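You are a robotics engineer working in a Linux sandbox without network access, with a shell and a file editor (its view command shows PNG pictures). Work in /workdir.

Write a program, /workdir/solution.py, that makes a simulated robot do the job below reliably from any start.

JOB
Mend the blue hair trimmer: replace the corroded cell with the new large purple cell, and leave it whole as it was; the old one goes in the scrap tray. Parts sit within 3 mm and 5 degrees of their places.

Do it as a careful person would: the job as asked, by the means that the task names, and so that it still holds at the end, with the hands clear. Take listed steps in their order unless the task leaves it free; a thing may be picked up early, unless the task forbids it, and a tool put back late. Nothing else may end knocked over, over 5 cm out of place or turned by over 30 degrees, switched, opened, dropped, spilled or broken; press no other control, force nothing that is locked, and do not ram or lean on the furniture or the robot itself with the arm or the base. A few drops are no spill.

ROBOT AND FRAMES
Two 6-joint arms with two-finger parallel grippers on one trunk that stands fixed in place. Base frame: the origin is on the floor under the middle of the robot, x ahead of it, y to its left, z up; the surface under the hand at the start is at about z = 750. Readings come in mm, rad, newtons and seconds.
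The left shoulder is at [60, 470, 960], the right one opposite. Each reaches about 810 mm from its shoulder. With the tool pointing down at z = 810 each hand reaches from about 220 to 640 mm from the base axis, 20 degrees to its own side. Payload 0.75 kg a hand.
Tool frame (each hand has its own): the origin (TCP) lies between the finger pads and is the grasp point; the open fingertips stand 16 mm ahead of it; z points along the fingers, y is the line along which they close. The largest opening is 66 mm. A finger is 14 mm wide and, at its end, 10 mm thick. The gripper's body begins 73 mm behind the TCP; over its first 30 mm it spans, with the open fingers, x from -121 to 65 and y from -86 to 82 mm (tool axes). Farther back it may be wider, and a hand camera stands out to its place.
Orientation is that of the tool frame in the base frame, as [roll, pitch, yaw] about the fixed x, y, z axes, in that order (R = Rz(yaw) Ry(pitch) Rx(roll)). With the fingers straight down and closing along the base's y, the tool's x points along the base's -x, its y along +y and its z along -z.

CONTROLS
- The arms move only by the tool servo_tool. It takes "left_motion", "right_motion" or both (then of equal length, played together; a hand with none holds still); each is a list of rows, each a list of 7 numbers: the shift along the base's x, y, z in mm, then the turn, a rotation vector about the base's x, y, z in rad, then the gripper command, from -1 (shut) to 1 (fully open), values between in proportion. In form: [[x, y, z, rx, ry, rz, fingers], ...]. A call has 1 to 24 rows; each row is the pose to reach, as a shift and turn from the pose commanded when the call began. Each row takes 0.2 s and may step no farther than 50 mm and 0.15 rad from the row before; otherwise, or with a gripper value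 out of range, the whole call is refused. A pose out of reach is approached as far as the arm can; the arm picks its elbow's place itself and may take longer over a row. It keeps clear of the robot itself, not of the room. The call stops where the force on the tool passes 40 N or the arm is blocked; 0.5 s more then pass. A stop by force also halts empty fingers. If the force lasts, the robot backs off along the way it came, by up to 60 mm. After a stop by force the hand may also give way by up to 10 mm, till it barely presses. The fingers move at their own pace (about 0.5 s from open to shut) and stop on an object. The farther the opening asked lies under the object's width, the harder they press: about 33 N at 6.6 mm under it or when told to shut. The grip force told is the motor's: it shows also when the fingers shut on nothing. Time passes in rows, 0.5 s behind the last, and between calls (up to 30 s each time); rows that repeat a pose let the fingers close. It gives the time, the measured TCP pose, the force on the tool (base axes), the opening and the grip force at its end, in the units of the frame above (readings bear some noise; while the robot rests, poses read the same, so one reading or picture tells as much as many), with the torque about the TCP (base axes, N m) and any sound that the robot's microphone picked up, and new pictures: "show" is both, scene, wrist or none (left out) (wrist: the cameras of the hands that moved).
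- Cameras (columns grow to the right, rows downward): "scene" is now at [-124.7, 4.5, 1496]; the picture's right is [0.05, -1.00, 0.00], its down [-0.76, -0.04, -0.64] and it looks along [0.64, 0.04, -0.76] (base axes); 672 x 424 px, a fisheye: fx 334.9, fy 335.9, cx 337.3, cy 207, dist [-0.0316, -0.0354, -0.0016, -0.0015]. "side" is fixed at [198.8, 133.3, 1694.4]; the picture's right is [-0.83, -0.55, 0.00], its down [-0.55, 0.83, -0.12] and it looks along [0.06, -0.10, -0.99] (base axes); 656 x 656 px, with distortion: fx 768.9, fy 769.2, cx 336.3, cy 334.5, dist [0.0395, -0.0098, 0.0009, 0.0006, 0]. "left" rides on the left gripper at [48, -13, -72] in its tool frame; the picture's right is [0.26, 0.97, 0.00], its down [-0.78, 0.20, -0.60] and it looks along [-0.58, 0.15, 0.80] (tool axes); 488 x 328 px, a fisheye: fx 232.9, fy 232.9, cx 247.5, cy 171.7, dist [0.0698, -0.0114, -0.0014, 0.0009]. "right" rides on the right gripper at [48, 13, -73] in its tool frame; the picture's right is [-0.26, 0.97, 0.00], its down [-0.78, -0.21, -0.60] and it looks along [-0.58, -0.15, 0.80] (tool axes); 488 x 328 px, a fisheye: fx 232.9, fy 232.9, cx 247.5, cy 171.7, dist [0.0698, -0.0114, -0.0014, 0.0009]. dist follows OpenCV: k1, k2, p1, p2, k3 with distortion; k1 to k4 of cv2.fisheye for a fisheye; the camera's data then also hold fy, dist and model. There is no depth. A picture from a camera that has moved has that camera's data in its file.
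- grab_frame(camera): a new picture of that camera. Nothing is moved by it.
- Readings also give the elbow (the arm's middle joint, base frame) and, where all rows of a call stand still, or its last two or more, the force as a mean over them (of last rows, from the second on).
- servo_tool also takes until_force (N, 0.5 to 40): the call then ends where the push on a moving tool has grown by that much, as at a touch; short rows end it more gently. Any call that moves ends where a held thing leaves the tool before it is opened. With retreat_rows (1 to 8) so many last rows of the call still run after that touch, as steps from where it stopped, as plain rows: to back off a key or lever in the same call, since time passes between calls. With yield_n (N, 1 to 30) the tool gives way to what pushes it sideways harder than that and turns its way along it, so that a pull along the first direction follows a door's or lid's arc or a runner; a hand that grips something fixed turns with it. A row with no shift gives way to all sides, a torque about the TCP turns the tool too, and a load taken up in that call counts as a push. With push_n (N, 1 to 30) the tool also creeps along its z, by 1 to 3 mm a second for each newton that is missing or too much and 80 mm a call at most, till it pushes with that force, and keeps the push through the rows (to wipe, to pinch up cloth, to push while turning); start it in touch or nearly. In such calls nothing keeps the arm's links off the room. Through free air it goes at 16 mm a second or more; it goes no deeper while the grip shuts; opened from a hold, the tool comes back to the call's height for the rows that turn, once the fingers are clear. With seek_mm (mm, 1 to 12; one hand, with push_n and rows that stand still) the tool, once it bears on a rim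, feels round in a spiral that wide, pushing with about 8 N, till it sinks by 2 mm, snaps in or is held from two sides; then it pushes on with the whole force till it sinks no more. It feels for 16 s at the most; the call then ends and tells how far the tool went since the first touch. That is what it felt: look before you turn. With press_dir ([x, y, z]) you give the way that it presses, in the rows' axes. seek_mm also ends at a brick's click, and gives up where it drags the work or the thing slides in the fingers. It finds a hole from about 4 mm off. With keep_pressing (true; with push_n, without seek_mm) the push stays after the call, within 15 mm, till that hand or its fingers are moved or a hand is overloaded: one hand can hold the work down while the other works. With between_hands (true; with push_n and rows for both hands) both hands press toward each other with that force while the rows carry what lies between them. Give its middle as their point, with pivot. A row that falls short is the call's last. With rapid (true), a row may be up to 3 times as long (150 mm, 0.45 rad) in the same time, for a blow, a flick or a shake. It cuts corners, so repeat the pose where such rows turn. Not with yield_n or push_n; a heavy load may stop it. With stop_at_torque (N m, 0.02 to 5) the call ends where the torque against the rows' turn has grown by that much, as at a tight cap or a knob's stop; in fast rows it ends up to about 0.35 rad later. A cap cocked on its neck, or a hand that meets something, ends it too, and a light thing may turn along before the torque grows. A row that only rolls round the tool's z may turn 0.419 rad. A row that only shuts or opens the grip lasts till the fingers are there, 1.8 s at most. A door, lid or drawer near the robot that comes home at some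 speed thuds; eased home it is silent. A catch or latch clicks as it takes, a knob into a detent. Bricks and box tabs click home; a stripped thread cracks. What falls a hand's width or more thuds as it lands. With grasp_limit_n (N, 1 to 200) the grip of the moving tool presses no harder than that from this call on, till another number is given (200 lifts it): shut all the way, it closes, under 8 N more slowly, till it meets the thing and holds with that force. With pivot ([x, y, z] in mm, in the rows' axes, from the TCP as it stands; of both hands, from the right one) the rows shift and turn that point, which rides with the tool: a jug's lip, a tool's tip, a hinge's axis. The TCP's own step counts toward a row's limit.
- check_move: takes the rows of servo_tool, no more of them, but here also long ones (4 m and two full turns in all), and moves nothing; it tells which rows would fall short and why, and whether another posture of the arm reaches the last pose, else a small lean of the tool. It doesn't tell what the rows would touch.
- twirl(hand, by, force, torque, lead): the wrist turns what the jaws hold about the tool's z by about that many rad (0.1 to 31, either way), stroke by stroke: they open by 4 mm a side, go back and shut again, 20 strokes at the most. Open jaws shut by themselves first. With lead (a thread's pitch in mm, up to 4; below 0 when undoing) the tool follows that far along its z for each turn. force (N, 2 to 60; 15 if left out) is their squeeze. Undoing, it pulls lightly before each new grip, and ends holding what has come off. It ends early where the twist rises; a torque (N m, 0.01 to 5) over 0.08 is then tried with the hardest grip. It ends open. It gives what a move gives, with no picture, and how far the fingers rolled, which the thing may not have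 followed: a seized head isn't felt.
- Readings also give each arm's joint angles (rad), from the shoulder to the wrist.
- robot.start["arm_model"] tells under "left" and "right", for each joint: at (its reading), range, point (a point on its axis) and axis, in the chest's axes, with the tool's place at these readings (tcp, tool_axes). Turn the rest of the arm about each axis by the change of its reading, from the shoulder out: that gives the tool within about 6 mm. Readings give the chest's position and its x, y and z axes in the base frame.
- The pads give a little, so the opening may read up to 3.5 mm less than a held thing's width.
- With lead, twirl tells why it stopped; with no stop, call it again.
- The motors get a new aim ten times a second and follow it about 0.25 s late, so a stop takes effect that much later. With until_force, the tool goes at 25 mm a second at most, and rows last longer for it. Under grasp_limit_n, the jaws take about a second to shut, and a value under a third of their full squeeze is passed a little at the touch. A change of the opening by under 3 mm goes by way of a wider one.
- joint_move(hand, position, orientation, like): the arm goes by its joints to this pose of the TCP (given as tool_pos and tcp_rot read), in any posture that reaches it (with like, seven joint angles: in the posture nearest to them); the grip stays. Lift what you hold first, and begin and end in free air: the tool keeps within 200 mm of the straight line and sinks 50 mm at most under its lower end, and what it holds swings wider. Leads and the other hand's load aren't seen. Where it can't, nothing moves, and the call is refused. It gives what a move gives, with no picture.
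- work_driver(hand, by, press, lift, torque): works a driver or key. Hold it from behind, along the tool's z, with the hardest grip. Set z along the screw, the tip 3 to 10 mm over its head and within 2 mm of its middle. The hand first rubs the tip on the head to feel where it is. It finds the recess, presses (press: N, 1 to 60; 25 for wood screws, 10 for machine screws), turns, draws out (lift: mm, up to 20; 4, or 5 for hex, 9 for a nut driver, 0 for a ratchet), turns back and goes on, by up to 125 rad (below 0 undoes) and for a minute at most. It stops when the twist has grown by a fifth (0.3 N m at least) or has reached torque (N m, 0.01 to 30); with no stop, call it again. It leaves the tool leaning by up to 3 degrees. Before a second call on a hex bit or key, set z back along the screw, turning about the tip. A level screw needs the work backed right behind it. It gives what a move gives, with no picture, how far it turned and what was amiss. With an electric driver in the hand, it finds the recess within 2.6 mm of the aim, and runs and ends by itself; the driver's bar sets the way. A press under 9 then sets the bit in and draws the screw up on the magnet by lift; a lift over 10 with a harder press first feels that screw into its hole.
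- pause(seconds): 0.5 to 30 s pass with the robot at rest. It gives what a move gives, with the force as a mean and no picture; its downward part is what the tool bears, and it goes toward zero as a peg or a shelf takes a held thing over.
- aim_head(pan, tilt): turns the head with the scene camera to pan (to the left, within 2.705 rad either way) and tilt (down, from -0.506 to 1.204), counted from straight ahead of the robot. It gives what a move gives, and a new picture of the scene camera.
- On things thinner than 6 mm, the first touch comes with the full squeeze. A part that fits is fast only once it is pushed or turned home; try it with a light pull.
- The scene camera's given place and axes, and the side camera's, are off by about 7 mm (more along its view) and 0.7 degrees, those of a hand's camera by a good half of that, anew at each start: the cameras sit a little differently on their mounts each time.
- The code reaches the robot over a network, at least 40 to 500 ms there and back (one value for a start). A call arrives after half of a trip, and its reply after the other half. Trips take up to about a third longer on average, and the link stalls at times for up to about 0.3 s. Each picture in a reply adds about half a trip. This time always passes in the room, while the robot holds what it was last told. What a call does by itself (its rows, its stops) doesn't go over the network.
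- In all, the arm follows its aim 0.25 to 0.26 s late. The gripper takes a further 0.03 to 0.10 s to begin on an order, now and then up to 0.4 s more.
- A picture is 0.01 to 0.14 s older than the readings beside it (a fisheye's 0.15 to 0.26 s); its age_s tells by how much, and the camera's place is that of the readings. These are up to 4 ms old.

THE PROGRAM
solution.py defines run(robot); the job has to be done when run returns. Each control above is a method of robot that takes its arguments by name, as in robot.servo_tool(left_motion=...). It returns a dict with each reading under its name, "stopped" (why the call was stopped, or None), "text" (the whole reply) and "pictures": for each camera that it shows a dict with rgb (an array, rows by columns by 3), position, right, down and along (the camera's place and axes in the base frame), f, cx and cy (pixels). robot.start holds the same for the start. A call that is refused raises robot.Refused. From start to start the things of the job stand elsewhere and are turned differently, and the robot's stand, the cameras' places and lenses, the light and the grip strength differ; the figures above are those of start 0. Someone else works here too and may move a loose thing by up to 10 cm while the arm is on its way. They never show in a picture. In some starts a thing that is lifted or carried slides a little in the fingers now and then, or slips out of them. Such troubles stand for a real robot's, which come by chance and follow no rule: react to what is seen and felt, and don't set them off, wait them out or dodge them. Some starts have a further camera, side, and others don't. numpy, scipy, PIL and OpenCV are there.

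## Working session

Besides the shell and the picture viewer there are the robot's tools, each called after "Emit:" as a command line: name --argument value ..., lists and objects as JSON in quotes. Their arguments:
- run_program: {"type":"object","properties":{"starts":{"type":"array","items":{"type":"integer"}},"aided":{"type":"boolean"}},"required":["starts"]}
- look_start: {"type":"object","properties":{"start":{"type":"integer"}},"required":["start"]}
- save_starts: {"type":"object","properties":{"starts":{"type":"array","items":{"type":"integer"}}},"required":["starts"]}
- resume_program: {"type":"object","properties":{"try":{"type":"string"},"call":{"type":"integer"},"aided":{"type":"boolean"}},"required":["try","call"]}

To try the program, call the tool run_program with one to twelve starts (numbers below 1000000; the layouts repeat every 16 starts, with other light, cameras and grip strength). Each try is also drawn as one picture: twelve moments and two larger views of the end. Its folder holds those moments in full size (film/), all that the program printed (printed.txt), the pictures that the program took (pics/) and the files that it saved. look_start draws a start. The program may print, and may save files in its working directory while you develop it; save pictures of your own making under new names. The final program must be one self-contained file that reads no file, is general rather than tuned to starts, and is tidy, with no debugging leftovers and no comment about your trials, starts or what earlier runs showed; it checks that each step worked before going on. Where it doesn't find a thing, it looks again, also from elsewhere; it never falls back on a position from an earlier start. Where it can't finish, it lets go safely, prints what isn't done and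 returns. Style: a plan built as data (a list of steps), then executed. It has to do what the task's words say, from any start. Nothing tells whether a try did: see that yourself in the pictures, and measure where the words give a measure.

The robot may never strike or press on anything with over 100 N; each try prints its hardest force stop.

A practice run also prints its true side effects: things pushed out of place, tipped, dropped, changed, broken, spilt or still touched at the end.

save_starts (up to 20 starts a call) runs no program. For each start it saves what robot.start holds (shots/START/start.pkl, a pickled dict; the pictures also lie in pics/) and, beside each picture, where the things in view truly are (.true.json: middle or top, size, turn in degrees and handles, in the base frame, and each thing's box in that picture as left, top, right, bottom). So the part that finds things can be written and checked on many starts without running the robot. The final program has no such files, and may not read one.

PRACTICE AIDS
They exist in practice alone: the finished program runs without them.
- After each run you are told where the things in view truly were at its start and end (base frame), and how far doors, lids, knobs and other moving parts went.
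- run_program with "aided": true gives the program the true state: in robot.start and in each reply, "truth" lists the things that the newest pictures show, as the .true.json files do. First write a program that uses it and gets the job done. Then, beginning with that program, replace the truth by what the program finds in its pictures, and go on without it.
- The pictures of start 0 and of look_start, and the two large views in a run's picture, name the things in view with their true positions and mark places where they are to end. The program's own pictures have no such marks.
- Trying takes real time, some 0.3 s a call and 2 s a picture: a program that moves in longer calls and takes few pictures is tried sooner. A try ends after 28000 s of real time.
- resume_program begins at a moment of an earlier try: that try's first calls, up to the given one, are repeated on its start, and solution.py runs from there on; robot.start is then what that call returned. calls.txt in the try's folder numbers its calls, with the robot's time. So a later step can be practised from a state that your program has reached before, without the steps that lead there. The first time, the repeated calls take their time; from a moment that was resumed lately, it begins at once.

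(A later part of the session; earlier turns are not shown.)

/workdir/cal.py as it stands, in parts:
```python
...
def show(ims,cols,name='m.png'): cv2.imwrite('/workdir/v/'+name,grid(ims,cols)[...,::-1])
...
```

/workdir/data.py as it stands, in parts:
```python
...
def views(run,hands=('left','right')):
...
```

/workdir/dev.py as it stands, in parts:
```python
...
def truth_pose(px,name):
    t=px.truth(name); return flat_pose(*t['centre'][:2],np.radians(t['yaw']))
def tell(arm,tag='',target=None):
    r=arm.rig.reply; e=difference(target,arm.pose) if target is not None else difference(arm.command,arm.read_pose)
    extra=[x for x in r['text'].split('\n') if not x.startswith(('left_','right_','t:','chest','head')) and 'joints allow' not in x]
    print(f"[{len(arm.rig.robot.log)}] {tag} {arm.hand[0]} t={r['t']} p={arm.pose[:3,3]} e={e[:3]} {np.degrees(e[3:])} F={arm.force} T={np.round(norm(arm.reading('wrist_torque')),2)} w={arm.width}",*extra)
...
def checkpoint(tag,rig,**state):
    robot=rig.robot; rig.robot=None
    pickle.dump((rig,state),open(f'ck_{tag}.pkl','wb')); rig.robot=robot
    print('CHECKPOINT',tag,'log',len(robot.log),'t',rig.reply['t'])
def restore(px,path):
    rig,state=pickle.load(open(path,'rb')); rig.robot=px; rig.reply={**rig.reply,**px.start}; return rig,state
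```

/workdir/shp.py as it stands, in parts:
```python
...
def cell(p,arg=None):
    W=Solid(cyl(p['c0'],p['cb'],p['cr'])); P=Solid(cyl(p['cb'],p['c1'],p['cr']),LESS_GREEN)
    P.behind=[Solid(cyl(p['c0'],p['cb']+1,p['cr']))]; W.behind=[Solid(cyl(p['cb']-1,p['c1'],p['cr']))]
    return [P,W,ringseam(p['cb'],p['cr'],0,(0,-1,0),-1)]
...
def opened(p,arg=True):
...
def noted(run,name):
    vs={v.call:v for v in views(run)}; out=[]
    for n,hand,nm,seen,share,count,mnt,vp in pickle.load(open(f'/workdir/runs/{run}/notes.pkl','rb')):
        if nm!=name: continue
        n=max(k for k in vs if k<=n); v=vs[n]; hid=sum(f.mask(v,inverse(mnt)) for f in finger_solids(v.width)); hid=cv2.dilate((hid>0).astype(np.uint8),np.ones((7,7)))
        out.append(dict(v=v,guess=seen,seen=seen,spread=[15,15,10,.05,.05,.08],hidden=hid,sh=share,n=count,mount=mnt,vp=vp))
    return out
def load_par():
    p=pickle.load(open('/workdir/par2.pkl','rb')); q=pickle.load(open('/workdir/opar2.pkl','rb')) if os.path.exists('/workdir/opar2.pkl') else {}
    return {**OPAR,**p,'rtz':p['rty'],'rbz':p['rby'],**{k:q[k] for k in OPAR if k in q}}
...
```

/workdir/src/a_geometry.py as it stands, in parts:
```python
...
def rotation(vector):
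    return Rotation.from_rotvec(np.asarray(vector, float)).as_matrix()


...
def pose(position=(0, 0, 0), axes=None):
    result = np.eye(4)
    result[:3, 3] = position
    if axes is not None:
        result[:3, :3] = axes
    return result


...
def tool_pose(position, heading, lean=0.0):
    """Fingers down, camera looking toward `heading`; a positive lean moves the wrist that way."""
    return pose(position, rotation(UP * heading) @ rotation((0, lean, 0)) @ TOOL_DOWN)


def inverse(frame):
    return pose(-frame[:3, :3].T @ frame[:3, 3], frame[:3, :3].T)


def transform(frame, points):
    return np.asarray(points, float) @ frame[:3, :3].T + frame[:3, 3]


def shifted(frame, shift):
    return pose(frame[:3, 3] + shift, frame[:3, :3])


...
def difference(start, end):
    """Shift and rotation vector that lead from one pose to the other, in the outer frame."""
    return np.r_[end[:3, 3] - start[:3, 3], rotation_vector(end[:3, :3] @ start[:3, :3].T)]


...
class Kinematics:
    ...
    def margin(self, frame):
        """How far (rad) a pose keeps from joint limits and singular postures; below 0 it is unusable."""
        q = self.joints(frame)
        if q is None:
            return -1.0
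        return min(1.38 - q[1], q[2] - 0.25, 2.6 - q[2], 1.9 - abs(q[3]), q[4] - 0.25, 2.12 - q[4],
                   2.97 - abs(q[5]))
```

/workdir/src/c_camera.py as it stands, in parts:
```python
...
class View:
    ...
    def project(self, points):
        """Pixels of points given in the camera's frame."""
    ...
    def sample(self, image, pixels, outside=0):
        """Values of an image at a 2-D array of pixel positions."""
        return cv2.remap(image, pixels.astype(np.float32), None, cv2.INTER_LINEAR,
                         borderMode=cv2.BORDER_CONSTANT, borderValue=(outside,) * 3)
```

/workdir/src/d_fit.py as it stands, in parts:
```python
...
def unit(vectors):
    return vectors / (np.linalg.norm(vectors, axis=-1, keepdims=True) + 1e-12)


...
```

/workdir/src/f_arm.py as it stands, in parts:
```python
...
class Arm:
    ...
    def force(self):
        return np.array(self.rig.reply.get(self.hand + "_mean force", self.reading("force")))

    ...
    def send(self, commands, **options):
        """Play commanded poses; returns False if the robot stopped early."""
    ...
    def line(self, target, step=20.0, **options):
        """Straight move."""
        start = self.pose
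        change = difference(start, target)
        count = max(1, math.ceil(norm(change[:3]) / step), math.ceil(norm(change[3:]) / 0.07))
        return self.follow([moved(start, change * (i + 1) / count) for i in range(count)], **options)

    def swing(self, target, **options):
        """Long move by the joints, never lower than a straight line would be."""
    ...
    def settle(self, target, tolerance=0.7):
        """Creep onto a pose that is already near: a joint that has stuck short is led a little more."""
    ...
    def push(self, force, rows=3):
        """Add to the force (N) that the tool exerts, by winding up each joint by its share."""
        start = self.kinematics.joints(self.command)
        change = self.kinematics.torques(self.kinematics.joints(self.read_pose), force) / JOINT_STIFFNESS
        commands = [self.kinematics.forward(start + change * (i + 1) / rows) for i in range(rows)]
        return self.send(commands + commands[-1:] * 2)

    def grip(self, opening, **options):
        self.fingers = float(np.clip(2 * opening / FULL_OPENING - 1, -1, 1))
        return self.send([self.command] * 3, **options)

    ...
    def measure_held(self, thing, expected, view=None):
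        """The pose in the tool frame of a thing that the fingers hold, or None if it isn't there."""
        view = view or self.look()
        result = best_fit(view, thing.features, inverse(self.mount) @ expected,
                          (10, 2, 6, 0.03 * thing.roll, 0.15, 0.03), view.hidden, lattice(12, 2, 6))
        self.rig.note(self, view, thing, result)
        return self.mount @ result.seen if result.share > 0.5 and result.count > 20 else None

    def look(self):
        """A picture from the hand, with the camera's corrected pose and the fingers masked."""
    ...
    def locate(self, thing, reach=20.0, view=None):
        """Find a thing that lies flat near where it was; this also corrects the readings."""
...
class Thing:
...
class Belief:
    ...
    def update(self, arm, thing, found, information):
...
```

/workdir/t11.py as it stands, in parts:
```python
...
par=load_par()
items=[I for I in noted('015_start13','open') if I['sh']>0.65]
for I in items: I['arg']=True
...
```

```bash
cd /workdir && cut -c1-200 runs/018_start13/out.txt | tail -48; python3 - <<'E'
from shp import *
vs=views('018_start13')
ims=[]
for v in vs[-3:]:
    ims.append(cv2.resize((255*(v.rgb[20:270,130:350]/255)**0.4).astype(np.uint8),None,fx=2.5,fy=2.5,interpolation=cv2.INTER_CUBIC))
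show(ims,3)
E
```

```text
[5] see l open 0.62/163 at [386.6 -22.3 748.2] -83.2 d=[ 1.6 -2.9 -1.8] [0.2 0.8 3.1] err=[-4.1 -3.6  0.5] [ 2.5  0.1 -0.2]
[7] see l open 0.54/191 at [387.2 -19.1 754. ] -85.7 d=[1.4 1.2 4. ] [ 0.9  0.9 -0.1] err=[-3.6 -1.4  1.7] [ 2.3 -0.2 -2.3]
[12] settled l t=90.2 p=[386.5   0.7 770.9] e=[ 2.4 -0.9  2.4] [ 0.  -1.2 -0.6] F=[ 4.7 -3.6  8. ] T=0.43 w=65.9
[13] grip l t=91.8 p=[390.1   3.3 770.9] e=[6.  1.7 2.4] [-0.1 -0.7  0.4] F=[ 4.3 -3.2  8.6] T=0.3 w=45.3
[14] press l t=93.7 p=[389.1   4.6 770.5] e=[5. 3. 2.] [ 1.2 -1.8 -0.5] F=[ 7.5 -9.4 28.7] T=0.6 w=44.8
[15] see r open 0.94/173 at [389.  -19.8 753.6] -86.2 d=[3.3 0.5 3.6] [ 1.2  3.1 -0.7] err=[ 4.2  2.  -1.8] [0.1 3.5 2.3]
[17] see r open 0.66/168 at [387.2 -19.3 748. ] -85.2 d=[ 0.8  0.9 -2. ] [-1.7  2.8  0.3] err=[ 1.5  2.1 -3.8] [-0.4  2.9  2.8]
CHECKPOINT a log 18 t 98.7
[19] down r t=100.2 p=[390.8 -74.4 779.9] e=[0.  2.6 1.4] [ 0.1  0.1 -0.1] F=[-2.9 -4.2  3.2] T=0.15 w=27.2
[20] see r open 0.75/214 at [387.6 -19.9 748.6] -85.7 d=[ 1.   0.2 -1.4] [-0.2 -1.9  0.1] err=[-0.6  0.7 -3.2] [0.5 2.  2.3]
[24] settled r t=106.0 p=[390.  -74.3 780.6] e=[-0.6  2.7  2.1] [ 0.4 -0.1 -0.3] F=[0.7 3.9 8.3] T=0.14 w=26.5
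[26] grip r t=108.1 p=[389.6 -74.5 781.4] e=[-1.   2.5  2.9] [ 0.3 -0.1  0.2] F=[-1.4  2.5  9.7] T=0.08 w=15.5
[28] pull r t=109.7 p=[389.3 -74.4 782.8] e=[-1.3  2.6  4.3] [ 0.1 -0.4  0.3] F=[ 5.1  5.5 -3.9] T=0.11 w=14.8
[28]  l t=109.7 p=[388.4   5.1 770.6] e=[3.4 3.3 2.1] [ 1.3 -1.7 -0.5] F=[ 5.1 -5.7 30.3] T=0.46 w=44.8
[29] pull r t=111.2 p=[387.3 -75.1 790. ] e=[-3.3  1.9 11.5] [ 0.4 -0.3  0.2] F=[-1.7 -1.4  0. ] T=0.14 w=0.0 stopped in row 2 (right hand): the held thing left the tool; the commanded pose is now the
[29]  l t=111.2 p=[388.1   4.7 771. ] e=[3.1 2.9 2.5] [ 1.2 -1.8 -0.6] F=[ 0.2  0.1 -1.3] T=0.1 w=44.8 stopped in row 2 (right hand): the held thing left the tool; the commanded pose is now the measur
[30] pull r t=112.4 p=[394.  -73.2 796.1] e=[ 3.4  3.8 17.6] [ 0.7 -0.6  0.1] F=[-2.2 -1.3  0.4] T=0.14 w=0.0
[30]  l t=112.4 p=[388.1   4.7 771. ] e=[3.1 2.9 2.5] [ 1.2 -1.8 -0.6] F=[-0.1 -0.3  1.7] T=0.17 w=44.8
[31] pull r t=113.6 p=[395.2 -73.9 803.5] e=[ 4.6  3.1 25. ] [ 0.9 -0.8  0.1] F=[ 3.8  3.6 -1.6] T=0.12 w=0.0
[31]  l t=113.6 p=[388.1   4.7 771. ] e=[3.1 2.9 2.5] [ 1.2 -1.7 -0.7] F=[-0.5  0.6  0.5] T=0.14 w=44.8
[32] pull r t=114.8 p=[394.  -75.8 803.4] e=[ 3.4  1.2 24.9] [ 0.3 -0.7  0. ] F=[ 3.   3.2 -3. ] T=0.15 w=0.0
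[32]  l t=114.8 p=[388.1   4.7 771. ] e=[3.1 2.9 2.5] [ 1.2 -1.7 -0.7] F=[0.1 0.7 0.1] T=0.17 w=44.8
[33] pull r t=116.0 p=[394.2 -74.6 816.5] e=[ 3.6  2.4 38. ] [ 0.9 -1.  -0.1] F=[ 2.8  3.1 -3.2] T=0.13 w=0.0
[33]  l t=116.0 p=[388.1   4.7 770.9] e=[3.1 2.9 2.4] [ 1.2 -1.7 -0.6] F=[ 0.1  0.2 -0.2] T=0.16 w=44.8
[34] pull r t=117.2 p=[395.3 -73.8 832.5] e=[ 4.7  3.2 54. ] [ 1.2 -1.2 -0.1] F=[ 0.6  0.2 -3. ] T=0.16 w=0.0
[34]  l t=117.2 p=[388.1   4.7 770.9] e=[3.1 2.9 2.4] [ 1.2 -1.7 -0.6] F=[-0.3 -0.4  0.1] T=0.14 w=44.8
CHECKPOINT b log 35 t 117.2
```

View /workdir/v/m.png

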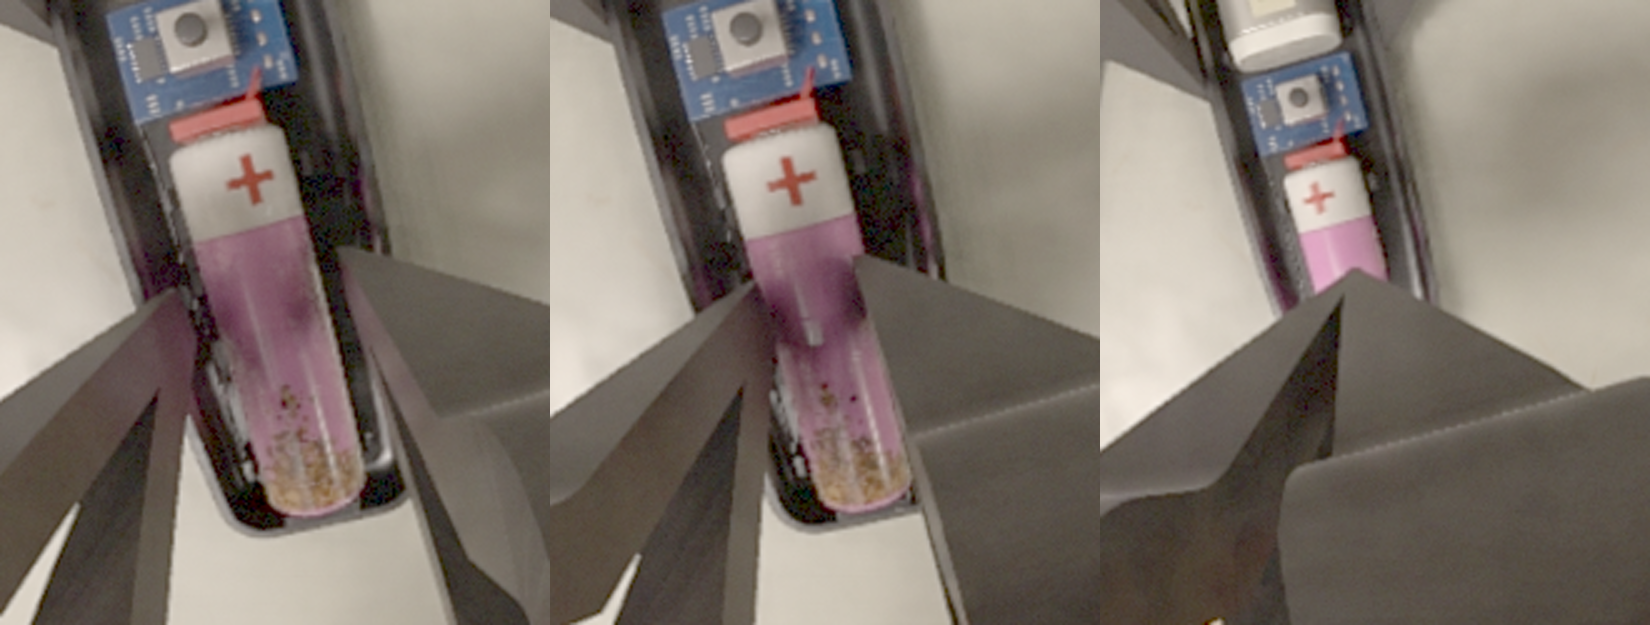

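```bash
cd /workdir && python3 - <<'E'
from shp import *
its=noted('015_start13','open')
ims=[]
for I in its:
    v=I['v']; s=I['seen']; cam=inverse(s)[:3,3]
    print(v.call,v.hand,cam,round(I['sh'],2))
    # virtual pinhole looking at the cell
    t=np.array([55,0,11.]); z=unit(t-cam); x=np.array([1.,0,0]); x=unit(x-z*(x@z)); y=np.cross(z,x)
    if y[2]>0: x,y=-x,-y
    U,V=np.meshgrid(np.arange(-50,50,1/6.),np.arange(-27,27,1/6.))
    im=v.sample(v.rgb,v.project(transform(s,t+U[...,None]*x+V[...,None]*y)))
    im=(255*np.clip(im/160,0,1)**0.5).astype(np.uint8); cv2.putText(im,str(v.call),(5,18),0,0.6,(0,255,0),1); ims.append(im)
show(ims[:12],3)
E
```

```text
58 left [ 11.2  10.9 189.8] 0.7
60 left [  34.8 -108.2  129.1] 0.8
62 left [  42.6 -141.8   96.3] 0.71
64 left [-52.5 -77.9 131.3] 0.71
69 right [ -8.9  22.5 176.4] 0.75
72 right [ 79.2 -20.2 141.2] 0.88
75 right [ -1.4  11.7 154.5] 0.88
77 right [ -4.6 -44.3 153.5] 0.83
79 right [   5.8 -101.   126.3] 0.8
81 right [   9.8 -131.5   95.7] 0.72
84 right [ 25.8  50.8 157.6] 0.56
87 right [-55.3 -43.  131.6] 0.77
89 right [ 72.2 -79.6 129. ] 0.81
```

View /workdir/v/m.png

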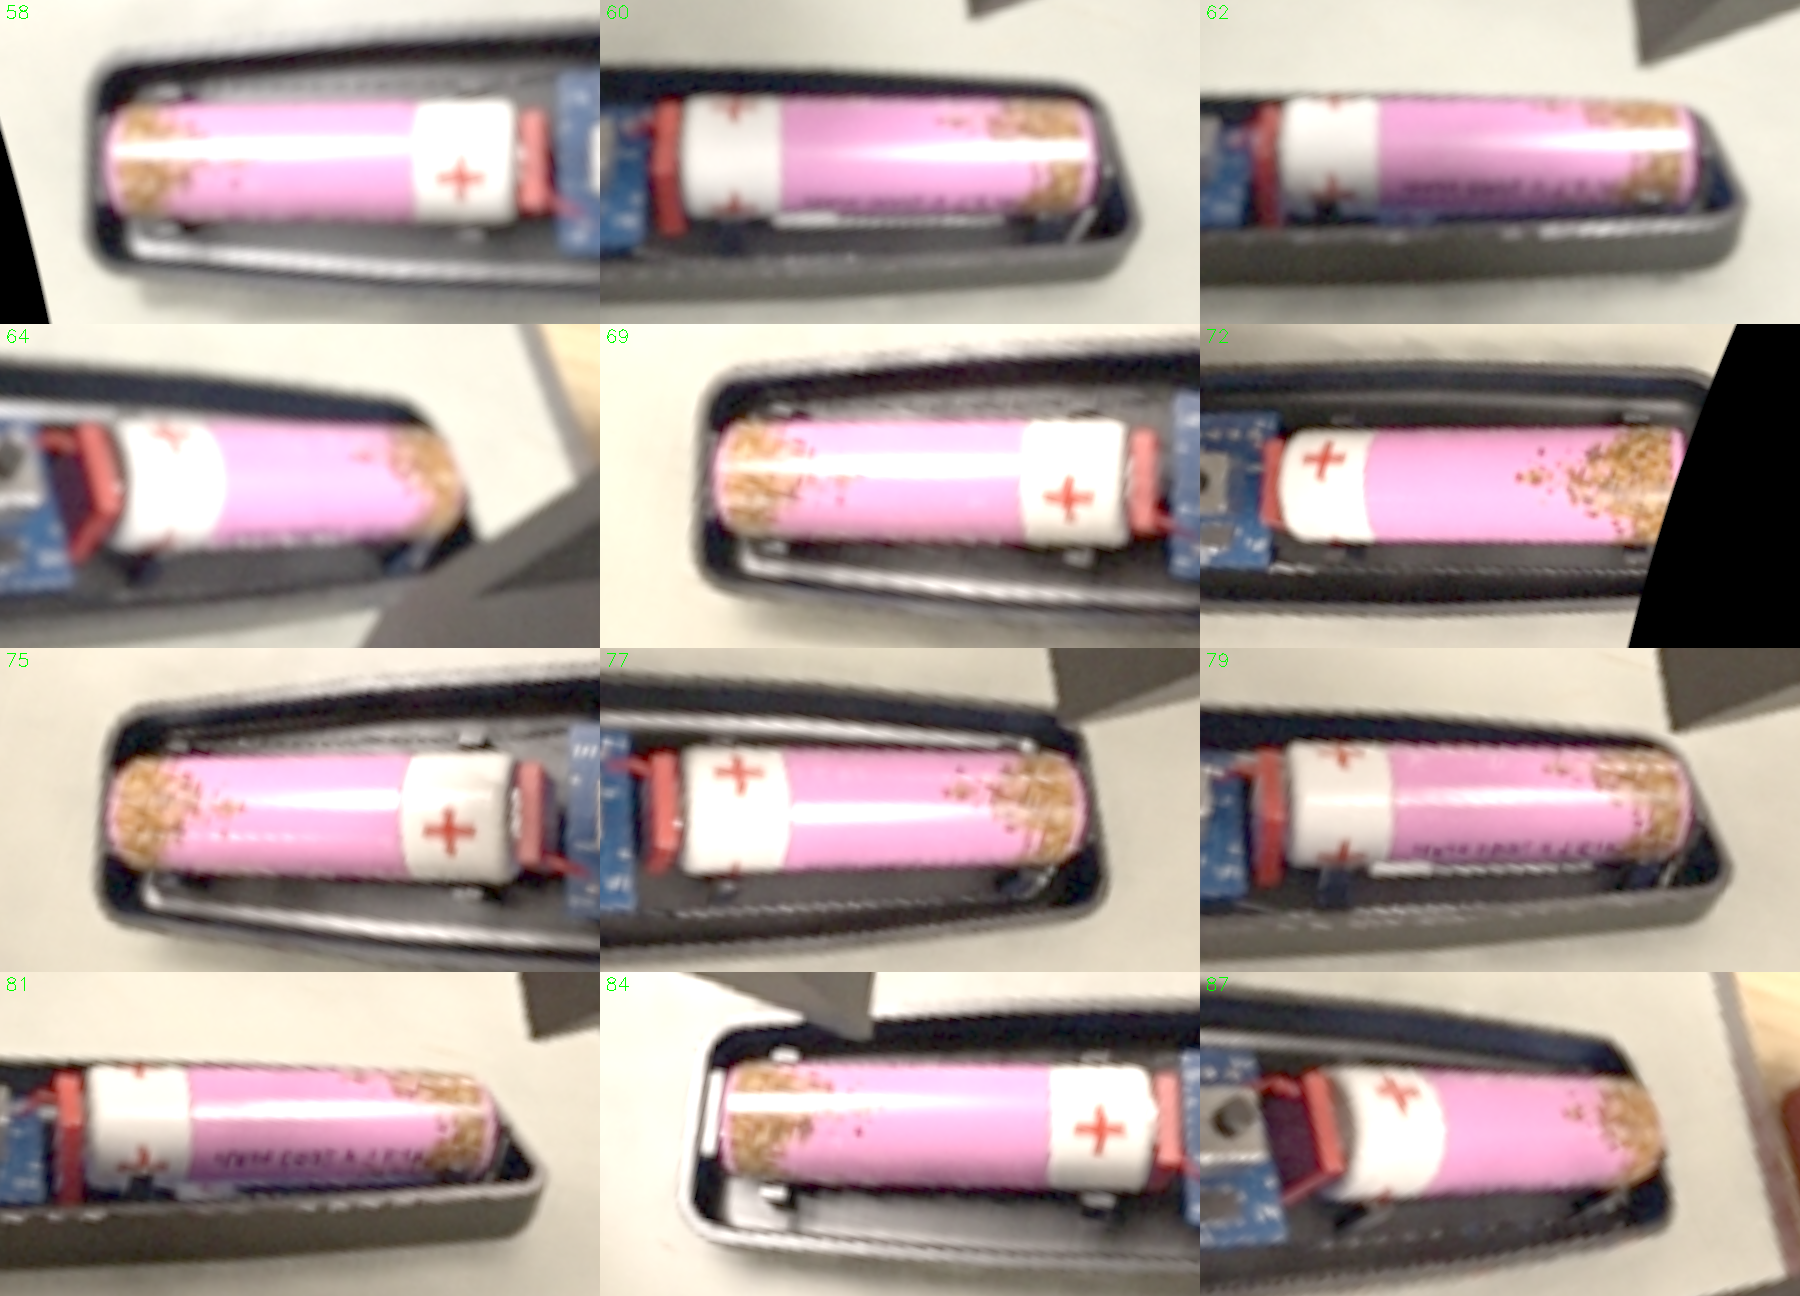

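```bash
cd /workdir && sed -n 60,70p runs/018_start13/calls.txt; head -3 runs/018_start13/calls.txt; cat > solution.py <<'E'
import sys; sys.path.insert(0,'/workdir')
from shp import *
@harness
def run(px):
    rig,S=restore(px,'/workdir/runs/018_start13/ck_a.pkl'); L,R=rig.left,rig.right; T,C=S['T'],S['C']
    def probe(x,y,w,lean=0.2):
        G=tool_pose((0,0,0),0,lean); tip=transform(G,(3.7,0,16.4))
        P=lambda z: T.pose@shifted(G,np.array([x,y,z])-tip)
        R.line(shifted(R.pose,UP*max(0,P(26)[2,3]-R.pose[2,3])))
        if abs(R.width-w)>1.5: R.grip(w)
        R.line(P(26)); R.settle(P(26)); out=[]
        for z in (20,16,13,10,7,4,1,-2,-5):
            R.line(P(z),step=4); out.append(f"{transform(inverse(T.pose)@R.pose,(3.7,0,16.4))[2]:.1f}/{R.force[2]:.0f}")
            if R.force[2]>11: break
        print('probe',x,y,w,'w',R.width,transform(inverse(T.pose)@R.pose,(3.7,0,16.4)),*out)
    R.line(shifted(R.pose,UP*12)); R.locate(T)
    probe(50,0,66); probe(50,0,0); probe(50,0,21); R.look(); probe(50,0,24); probe(50,0,28); probe(50,0,33); probe(50,0,38);probe(60,0,21); probe(68,0,21); probe(42,0,21)
E
```

```text
60 90.2 s servo_tool
61 91.8 s servo_tool
62 93.7 s servo_tool
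63 94.0 s grab_frame
64 96.4 s servo_tool
65 96.8 s grab_frame
66 98.7 s servo_tool
67 100.2 s servo_tool
68 100.5 s grab_frame
69 102.3 s servo_tool
70 103.5 s servo_tool
1 2.3 s joint_move
2 4.4 s joint_move
3 10.1 s servo_tool
```

Emit:
resume_program --try "runs/018_start13" --call 66 --aided true

```text
start 13: the program ran to its end; ended at 249 s after 116 calls; force stops 0; side effects: tr body is still touched; picture: runs/019_start13/film.png
truly, at the start (base frame, mm): large trimmer shell middle [388.0, -22.0, 764.0], turned -84.0 degrees; large purple cell middle [314.0, -13.0, 759.0], turned -111.0 degrees; blue trimmer cover middle [390.0, -40.0, 769.0], turned -84.0 degrees; scrap tray top [380.0, -235.0, 754.0], turned -90.0 degrees; scrap tray middle [380.0, -235.0, 762.0], turned -90.0 degrees; new parts tray middle [375.0, 170.0, 756.0], turned -90.0 degrees; flux brush middle [568.0, -303.0, 754.0], turned -92.0 degrees; battery cell middle [605.0, -130.0, 759.0], turned -180.0 degrees; battery cell middle [605.0, -88.0, 759.0], turned -180.0 degrees; spare cell tray middle [605.0, -90.0, 754.0], turned 90.0 degrees; brass wool pot middle [634.0, -218.0, 766.0], turned 90.0 degrees; battery cell middle [605.0, -46.0, 759.0], turned -180.0 degrees; flux tin lid middle [634.0, -298.0, 768.0], turned 90.0 degrees; flux tin middle [634.0, -298.0, 761.0], turned 90.0 degrees; charger button middle [658.0, 70.0, 775.0], slid to -0.0 (shut 0.0, open 1.0); cell charger plug middle [625.0, 277.0, 806.0], turned 0.0 degrees
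truly, at the end (base frame, mm): large trimmer shell middle [387.0, -19.0, 764.0], turned -84.0 degrees; large trimmer motor middle [383.0, 13.0, 763.0], turned -84.0 degrees; switch board middle [387.0, -22.0, 765.0], turned -84.0 degrees; large purple cell middle [314.0, -13.0, 759.0], turned -111.0 degrees; blue trimmer cover middle [381.0, -422.0, 760.0], turned -80.0 degrees; corroded cell middle [392.0, -71.0, 763.0], turned -84.0 degrees; scrap tray top [380.0, -235.0, 754.0], turned -90.0 degrees; new parts tray middle [375.0, 170.0, 756.0], turned -90.0 degrees; scrap tray middle [380.0, -235.0, 762.0], turned -90.0 degrees; battery cell middle [605.0, -46.0, 759.0], turned -180.0 degrees; battery cell middle [605.0, -88.0, 759.0], turned -180.0 degrees; spare cell tray middle [605.0, -90.0, 754.0], turned 90.0 degrees; battery cell middle [605.0, -130.0, 759.0], turned -180.0 degrees; charger button middle [658.0, 70.0, 775.0], slid to -0.0 (shut 0.0, open 1.0); brass wool pot middle [634.0, -218.0, 766.0], turned 90.0 degrees; cell charger middle [670.0, 40.0, 768.0], turned -90.0 degrees
truly, parts that move: charger button slides from 0 (shut) to 1 (open) mm: -0 at the start, -0 to -0 on the way, -0 at the end
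```

```bash
cd /workdir && cut -c1-200 runs/019_start13/out.txt | tail -48
```

```text
[2] see r open 0.77/201 at [386.2 -19.9 748.4] -85.3 d=[-0.4  0.3 -1.6] [-0.1 -1.7  0.5] err=[-0.6  0.7 -3.2] [0.5 2.  2.3]
probe 50 0 66 w 66.1 [51.  -0.8  4.1] 20.6/0 13.8/1 12.1/1 9.1/0 5.9/2 4.2/6 4.1/16
probe 50 0 0 w 0.0 [48.2  2.4 22.4] 22.6/7 22.6/11 22.4/15
probe 50 0 21 w 21.5 [49.3  0.5 14.7] 20.1/2 16.3/2 15.1/6 14.7/11
probe 50 0 24 w 24.2 [48.4 -0.2 13.8] 17.3/2 17.6/1 14.9/8 14.7/10 13.8/16
probe 50 0 28 w 28.9 [48.8 -1.4 15.1] 19.6/2 15.4/3 15.2/8 15.1/16
probe 50 0 33 w 33.4 [50.7  0.2 15.4] 18.2/2 15.5/3 15.2/8 15.4/12
probe 50 0 38 w 38.4 [49.   0.7 15.3] 19.3/1 16.1/1 15.7/9 15.3/14
probe 60 0 21 w 21.4 [60.8  0.8 13.7] 18.0/2 15.1/3 14.4/7 14.1/10 13.7/15
probe 68 0 21 w 21.3 [68.4  0.6 14.2] 20.6/2 15.2/2 14.7/8 14.2/11
probe 42 0 21 w 20.1 [39.8  2.2  6.4] 22.1/2 16.3/2 14.9/7 14.9/8 12.0/8 8.5/8 7.4/10 6.4/15
```

```bash
cd /workdir && cat > solution.py <<'E'
import sys; sys.path.insert(0,'/workdir')
from shp import *
@harness
def run(px):
    rig,S=restore(px,'/workdir/runs/018_start13/ck_a.pkl'); L,R=rig.left,rig.right; T,C=S['T'],S['C']
    R.turn=rotation(np.radians((0,-2.5,2.4))); T.roll=0.01
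    G=tool_pose((0,0,0),0,0.25); tip=transform(G,(3.7,0,16.4))
    P=lambda z,x=43: T.pose@shifted(G,np.array([x,0,z])-tip)
    def tl(tag): tell(R,tag+str(transform(inverse(T.pose)@R.pose,(3.7,0,16.4))))
    R.line(P(27)); R.grip(19); R.locate(T); R.line(P(26)); R.locate(T); R.settle(P(24))
    for z in (20,16,13,10,7,4):
        R.line(P(z),step=4); tl('down%d'%z)
        if R.force[2]>14 or transform(inverse(T.pose)@R.pose,(3.7,0,16.4))[2]<8.5: break
    R.look(); R.grip(0); tl('grip'); R.look()
    checkpoint('a',rig,T=T,C=C)
    for z in (10,14,18,22,26,32,38,46,60): R.line(P(z)); tl('pull%d'%z); tell(L)
    R.look()
    checkpoint('b',rig,T=T,C=C)
E
```

```text
(no output)
```

Emit:
resume_program --try "runs/018_start13" --call 66 --aided true

```text
start 13: the program ran to its end; ended at 127 s after 25 calls; force stops 0; side effects: tr body is still touched; tr old is still touched; picture: runs/020_start13/film.png
truly, at the start (base frame, mm): large trimmer shell middle [388.0, -22.0, 764.0], turned -84.0 degrees; large purple cell middle [314.0, -13.0, 759.0], turned -111.0 degrees; blue trimmer cover middle [390.0, -40.0, 769.0], turned -84.0 degrees; scrap tray top [380.0, -235.0, 754.0], turned -90.0 degrees; scrap tray middle [380.0, -235.0, 762.0], turned -90.0 degrees; new parts tray middle [375.0, 170.0, 756.0], turned -90.0 degrees; flux brush middle [568.0, -303.0, 754.0], turned -92.0 degrees; battery cell middle [605.0, -130.0, 759.0], turned -180.0 degrees; battery cell middle [605.0, -88.0, 759.0], turned -180.0 degrees; spare cell tray middle [605.0, -90.0, 754.0], turned 90.0 degrees; brass wool pot middle [634.0, -218.0, 766.0], turned 90.0 degrees; battery cell middle [605.0, -46.0, 759.0], turned -180.0 degrees; flux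 tin lid middle [634.0, -298.0, 768.0], turned 90.0 degrees; flux tin middle [634.0, -298.0, 761.0], turned 90.0 degrees; charger button middle [658.0, 70.0, 775.0], slid to -0.0 (shut 0.0, open 1.0); cell charger plug middle [625.0, 277.0, 806.0], turned 0.0 degrees
truly, at the end (base frame, mm): large trimmer shell middle [387.0, -20.0, 764.0], turned -84.0 degrees; large trimmer motor middle [384.0, 12.0, 763.0], turned -84.0 degrees; switch board middle [387.0, -23.0, 765.0], turned -84.0 degrees; large purple cell middle [314.0, -13.0, 759.0], turned -111.0 degrees; blue trimmer cover middle [381.0, -422.0, 760.0], turned -80.0 degrees; corroded cell middle [392.0, -71.0, 816.0], turned -84.0 degrees; scrap tray top [380.0, -235.0, 754.0], turned -90.0 degrees; new parts tray middle [375.0, 170.0, 756.0], turned -90.0 degrees; scrap tray middle [380.0, -235.0, 762.0], turned -90.0 degrees; battery cell middle [605.0, -88.0, 759.0], turned -180.0 degrees; battery cell middle [605.0, -46.0, 759.0], turned -180.0 degrees; spare cell tray middle [605.0, -90.0, 754.0], turned 90.0 degrees; battery cell middle [605.0, -130.0, 759.0], turned -180.0 degrees; charger button middle [658.0, 70.0, 775.0], slid to -0.0 (shut 0.0, open 1.0); cell charger middle [670.0, 40.0, 768.0], turned -90.0 degrees; brass wool pot middle [634.0, -218.0, 766.0], turned 90.0 degrees
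truly, parts that move: charger button slides from 0 (shut) to 1 (open) mm: -0 at the start, -0 to -0 on the way, -0 at the end
```

```bash
cd /workdir && cut -c1-200 runs/020_start13/out.txt | tail -48; python3 - <<'E'
from shp import *
vs=views('020_start13')
ims=[]
for v in vs[-3:]:
    ims.append(cv2.resize((255*(v.rgb[20:270,130:350]/255)**0.4).astype(np.uint8),None,fx=2.5,fy=2.5,interpolation=cv2.INTER_CUBIC))
show(ims,3)
E
```

```text
[3] see r open 0.72/183 at [388.4 -20.5 750.1] -84.7 d=[ 1.8 -0.3  0.1] [-0.5 -0.   1.1] err=[-0.6  0.7 -3.2] [ 0.  -2.5  2.4]
[5] see r open 0.70/177 at [386.6 -20.  749.7] -85.5 d=[-0.   0.1 -0.3] [-0.4 -0.   0.4] err=[-3.   0.8 -3.6] [ 0.2 -2.5  1.7]
[8] down20[43.7 -0.9 18. ] r t=108.1 p=[389.5 -71.4 783. ] e=[-3.6 -1.8 -5.4] [-0.8  0.5  0.5] F=[-1.5 -1.7  1. ] T=0.15 w=19.2
[9] down16[44.  -0.7 14. ] r t=109.3 p=[389.7 -71.6 779. ] e=[-4.  -2.5 -5.9] [-1.   0.7  0.2] F=[-1.  -1.5  1.1] T=0.17 w=19.2
[10] down13[44.  -0.6 13.8] r t=110.5 p=[389.8 -71.6 778.8] e=[-4.2 -2.9 -5. ] [-1.1  0.8  0.2] F=[-1.4 -1.5  1.5] T=0.11 w=19.2
[11] down10[44.   0.1  8.7] r t=111.8 p=[390.5 -71.6 773.7] e=[-2.6 -2.2 -4.7] [-0.7  0.5  0.2] F=[-1.1 -0.9  1.6] T=0.15 w=19.2
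[12] down7[43.4  0.3  6.4] r t=113.0 p=[390.6 -71.  771.4] e=[-1.8 -2.2 -4. ] [-0.7  0.5  0. ] F=[-1.2 -1.1  3.6] T=0.16 w=18.9
[14] grip[43.2  0.4  6.1] r t=114.9 p=[390.7 -70.8 771.1] e=[-1.7 -2.  -4.3] [-0.5  0.4  0.1] F=[ 0.1 -1.   8.4] T=0.28 w=16.4
CHECKPOINT a log 15 t 114.9
[16] pull10[43.5 -0.2  6.4] r t=116.5 p=[390.1 -71.1 771.4] e=[ -5.3  -4.9 -22.6] [-1.5  1.7 -0.1] F=[ 3.4  4.1 -6.1] T=0.26 w=16.4
[16]  l t=116.5 p=[388.1   4.8 770.5] e=[ 23.8 -20.8  43. ] [-5.  -3.4  3. ] F=[ 6.7 -7.4 30. ] T=0.44 w=44.9
[17] pull14[43.7 -0.5  8.9] r t=117.7 p=[389.8 -71.3 773.9] e=[ -5.3  -5.3 -24.2] [-1.5  1.4  0. ] F=[ 4.9  7.5 -8.1] T=0.13 w=16.4
[17]  l t=117.7 p=[388.1   4.9 770.5] e=[ 23.8 -20.7  43. ] [-5.  -3.4  3. ] F=[ 7.4 -8.2 27.2] T=0.47 w=44.9
[18] pull18[42.9  2.1 18. ] r t=119.0 p=[392.3 -70.4 783. ] e=[ -5.5  -6.7 -22.2] [-1.7  1.6  0. ] F=[ 1.6  1.8 -2.8] T=0.11 w=16.4 heard: pop
[18]  l t=119.0 p=[388.1   4.9 770.5] e=[ 23.8 -20.7  43. ] [-5.  -3.4  3. ] F=[ 7.6 -8.3 27.9] T=0.34 w=44.9 heard: pop
[19] pull22[43.3  1.1 20.7] r t=120.3 p=[391.4 -70.9 785.7] e=[ -4.9  -7.3 -22.9] [-1.9  1.5  0.1] F=[ 1.3  1.2 -2.5] T=0.15 w=16.4
[19]  l t=120.3 p=[388.1   5.  770.5] e=[ 23.8 -20.6  43. ] [-5.  -3.4  3. ] F=[ 8.8 -9.  27.1] T=0.3 w=44.9
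[20] pull26[43.4  0.6 25.3] r t=121.5 p=[390.9 -71.  790.3] e=[ -4.6  -7.7 -22.3] [-1.9  1.5  0.1] F=[ 0.4  0.3 -2.9] T=0.16 w=16.4
[20]  l t=121.5 p=[388.1   5.  770.5] e=[ 23.8 -20.6  43. ] [-5.  -3.4  3. ] F=[ 7.5 -8.9 27.1] T=0.35 w=44.9
[21] pull32[42.8 -0.1 32.3] r t=122.7 p=[390.2 -70.4 797.3] e=[ -5.3  -8.  -22.1] [-2.2  1.7  0.1] F=[ 0.7 -0.2 -3. ] T=0.19 w=16.4
[21]  l t=122.7 p=[388.    5.  770.5] e=[ 23.7 -20.6  43. ] [-5.  -3.4  3. ] F=[ 7.9 -8.4 27.1] T=0.34 w=44.9
[22] pull38[41.8  0.  39.4] r t=124.0 p=[390.2 -69.5 804.4] e=[ -4.7  -6.3 -20.3] [-1.8  1.4  0.2] F=[ 2.1  1.8 -3.8] T=0.16 w=16.4
[22]  l t=124.0 p=[388.    5.  770.5] e=[ 23.7 -20.6  43. ] [-5.  -3.4  3. ] F=[ 8.1 -9.4 27. ] T=0.34 w=44.9
[23] pull46[42.6  0.4 46.7] r t=125.2 p=[390.6 -70.3 811.7] e=[ -5.9  -6.1 -21.6] [-1.7  1.6 -0.1] F=[ 1.   1.5 -3.1] T=0.15 w=16.4
[23]  l t=125.2 p=[388.    5.  770.5] e=[ 23.7 -20.6  43. ] [-5.  -3.4  3. ] F=[ 8.  -8.2 27.6] T=0.34 w=44.9
[24] pull60[43.5 -0.2 59.7] r t=126.5 p=[390.1 -71.2 824.7] e=[ -6.3  -6.3 -22.6] [-1.7  1.7  0.1] F=[ 0.7  0.1 -2.2] T=0.14 w=16.4
[24]  l t=126.5 p=[388.    5.  770.5] e=[ 23.7 -20.6  43. ] [-5.  -3.4  3. ] F=[ 7.7 -8.9 26.5] T=0.36 w=44.9
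CHECKPOINT b log 25 t 126.5
```

View /workdir/v/m.png

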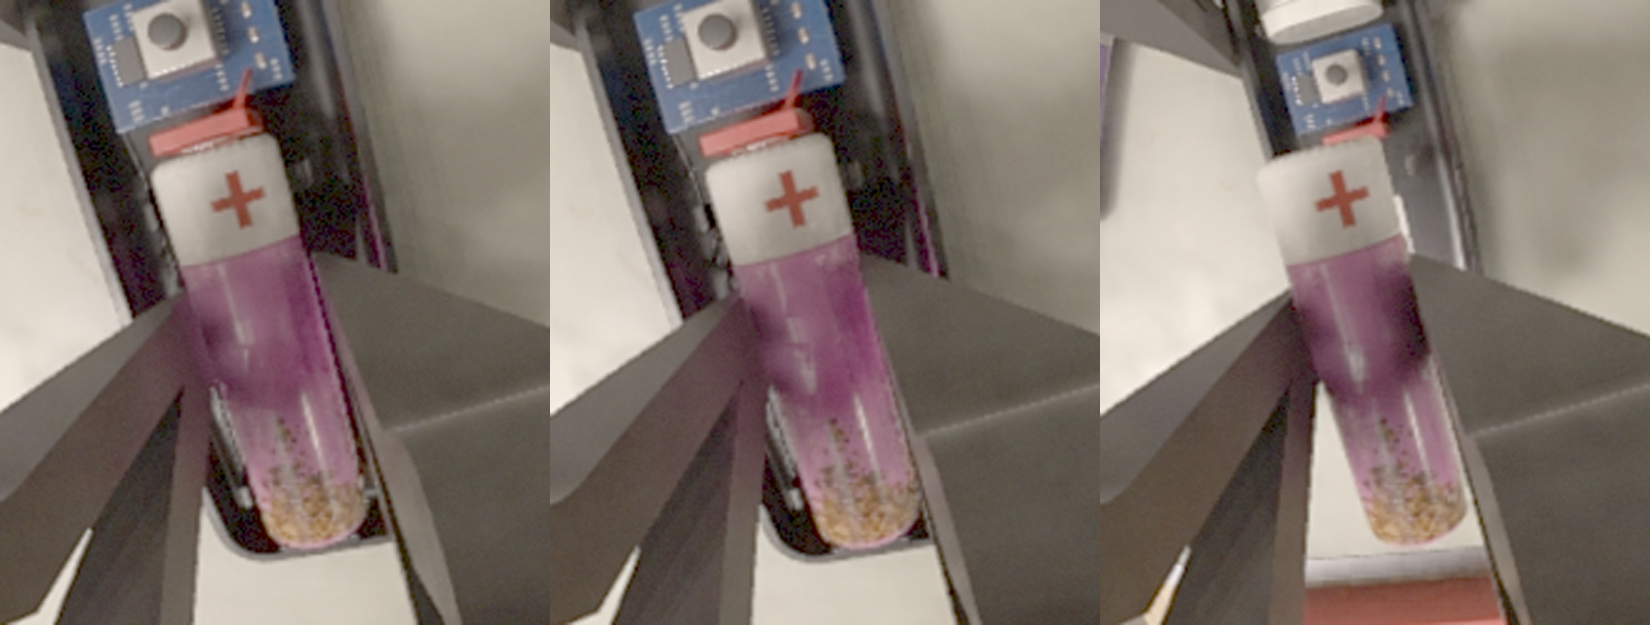

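```bash
cd /workdir && cat > solution.py <<'E'
import sys; sys.path.insert(0,'/workdir')
from shp import *
par=load_par(); par.update(m0=-47,m1=-11.4,mw=13.1,mz=23,cz=13,cx=52.5,c0=-31.6,c1=32.5,cb=-17.4,cr=8.9)
TIP=(3.7,0,16.4)
def tipped(p,hd,lean):
    G=tool_pose((0,0,0),hd,lean); return shifted(G,np.array(p,float)-transform(G,TIP))
def survey(a,T,poses):
    for hd,ln,p in poses:
        P=T.pose@tool_pose(p,hd,ln)
        if a.margin(P)>0.03: a.swing(P); a.locate(T)
@harness
def run(px):
    rig,S=restore(px,'/workdir/runs/020_start13/ck_b.pkl'); L,R=rig.left,rig.right; T,C=S['T'],S['C']
    L.push(UP*15); tell(L); L.send([L.read_pose]*2); tell(L); L.grip(66); L.line(shifted(L.pose,UP*70)); L.swing(tool_pose((280,380,950),-0.4))
    R.line(tipped((380,-225,800),-1.57,0.25)); R.line(tipped((380,-225,762),-1.57,0.25)); tell(R); R.line(tipped((380,-225,757),-1.57,0.25)); tell(R); R.grip(35); R.look(); R.line(shifted(R.pose,UP*70)); R.grip(66); R.look()
    T.name='empty'; T.features=opened(par,False); T.put(T.pose,3)
    survey(R,T,[(0,0.25,(50,0,90)),(0,0.25,(50,0,45)),(0,0.6,(70,0,45)),(0,-0.3,(60,0,45)),(0.8,-0.3,(60,0,45)),(1.57,-0.3,(60,0,45)),(1.57,0.1,(60,0,45)),(-0.6,-0.2,(60,0,45)),(0,0.25,(50,0,90))])
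    N=Thing(rig.belief,'cell',cell(par),0.01); N.put(shifted(truth_pose(px,'large purple cell'),UP*9),5)
    G=tipped((-9.5,0,-4),0,0.25)
    R.swing(shifted(N.pose@G,UP*60)); R.locate(N); R.grip(36); R.line(shifted(N.pose@G,UP*22)); R.locate(N); R.line(N.pose@G,step=8); R.locate(N); R.settle(N.pose@G); tell(R,'at cell',N.pose@G); R.grip(0); tell(R,'grip',N.pose@G)
    R.line(shifted(R.pose,UP*45)); held=R.measure_held(N,inverse(G)); print(difference(inverse(G),held))
    SEAT=pose((52.3,0,13))
    P=lambda dz: shifted(T.pose@SEAT@inverse(held),UP*dz)
    R.swing(P(40)); R.locate(T); R.line(P(20)); R.locate(T); R.settle(P(18))
    checkpoint('a',rig,T=T,C=C,N=N,held=held)
    for dz in (14,10,7,4,1,-2,-5,-8,-12):
        R.line(P(dz),step=4); tell(R,'ins %d '%dz+str((inverse(T.pose@SEAT)@R.pose@held)[:3,3]),P(0))
        if R.force[2]>18: break
    R.look()
    checkpoint('b',rig,T=T,C=C,N=N,held=held)
E
```

```text
(no output)
```

Emit:
resume_program --try "runs/020_start13" --call 91 --aided true

```text
start 13: the program ran to its end; ended at 213 s after 56 calls; force stops 0; side effects: tr cell is still touched; picture: runs/021_start13/film.png
truly, at the start (base frame, mm): large trimmer shell middle [388.0, -22.0, 764.0], turned -84.0 degrees; large purple cell middle [314.0, -13.0, 759.0], turned -111.0 degrees; blue trimmer cover middle [390.0, -40.0, 769.0], turned -84.0 degrees; scrap tray top [380.0, -235.0, 754.0], turned -90.0 degrees; scrap tray middle [380.0, -235.0, 762.0], turned -90.0 degrees; new parts tray middle [375.0, 170.0, 756.0], turned -90.0 degrees; flux brush middle [568.0, -303.0, 754.0], turned -92.0 degrees; battery cell middle [605.0, -130.0, 759.0], turned -180.0 degrees; battery cell middle [605.0, -88.0, 759.0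], turned -180.0 degrees; spare cell tray middle [605.0, -90.0, 754.0], turned 90.0 degrees; brass wool pot middle [634.0, -218.0, 766.0], turned 90.0 degrees; battery cell middle [605.0, -46.0, 759.0], turned -180.0 degrees; flux tin lid middle [634.0, -298.0, 768.0], turned 90.0 degrees; flux tin middle [634.0, -298.0, 761.0], turned 90.0 degrees; charger button middle [658.0, 70.0, 775.0], slid to -0.0 (shut 0.0, open 1.0); cell charger plug middle [625.0, 277.0, 806.0], turned 0.0 degrees
truly, at the end (base frame, mm): large trimmer shell middle [390.0, -18.0, 764.0], turned -83.0 degrees; large trimmer motor middle [387.0, 14.0, 763.0], turned -83.0 degrees; switch board middle [391.0, -21.0, 764.0], turned -83.0 degrees; large purple cell middle [397.0, -70.0, 764.0], turned -82.0 degrees; blue trimmer cover middle [381.0, -422.0, 760.0], turned -80.0 degrees; corroded cell middle [383.0, -233.0, 763.0], turned -88.0 degrees; scrap tray top [380.0, -235.0, 754.0], turned -90.0 degrees; scrap tray middle [380.0, -235.0, 762.0], turned -90.0 degrees; battery cell middle [605.0, -46.0, 759.0], turned -180.0 degrees; battery cell middle [605.0, -88.0, 759.0], turned -180.0 degrees; spare cell tray middle [605.0, -90.0, 754.0], turned 90.0 degrees; battery cell middle [605.0, -130.0, 759.0], turned -180.0 degrees; new parts tray middle [375.0, 170.0, 756.0], turned -90.0 degrees; brass wool pot middle [634.0, -218.0, 766.0], turned 90.0 degrees; cell charger middle [670.0, 40.0, 768.0], turned -90.0 degrees; charger button middle [658.0, 70.0, 775.0], slid to -0.0 (shut 0.0, open 1.0)
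truly, parts that move: charger button slides from 0 (shut) to 1 (open) mm: -0 at the start, -0 to -0 on the way, -0 at the end
```

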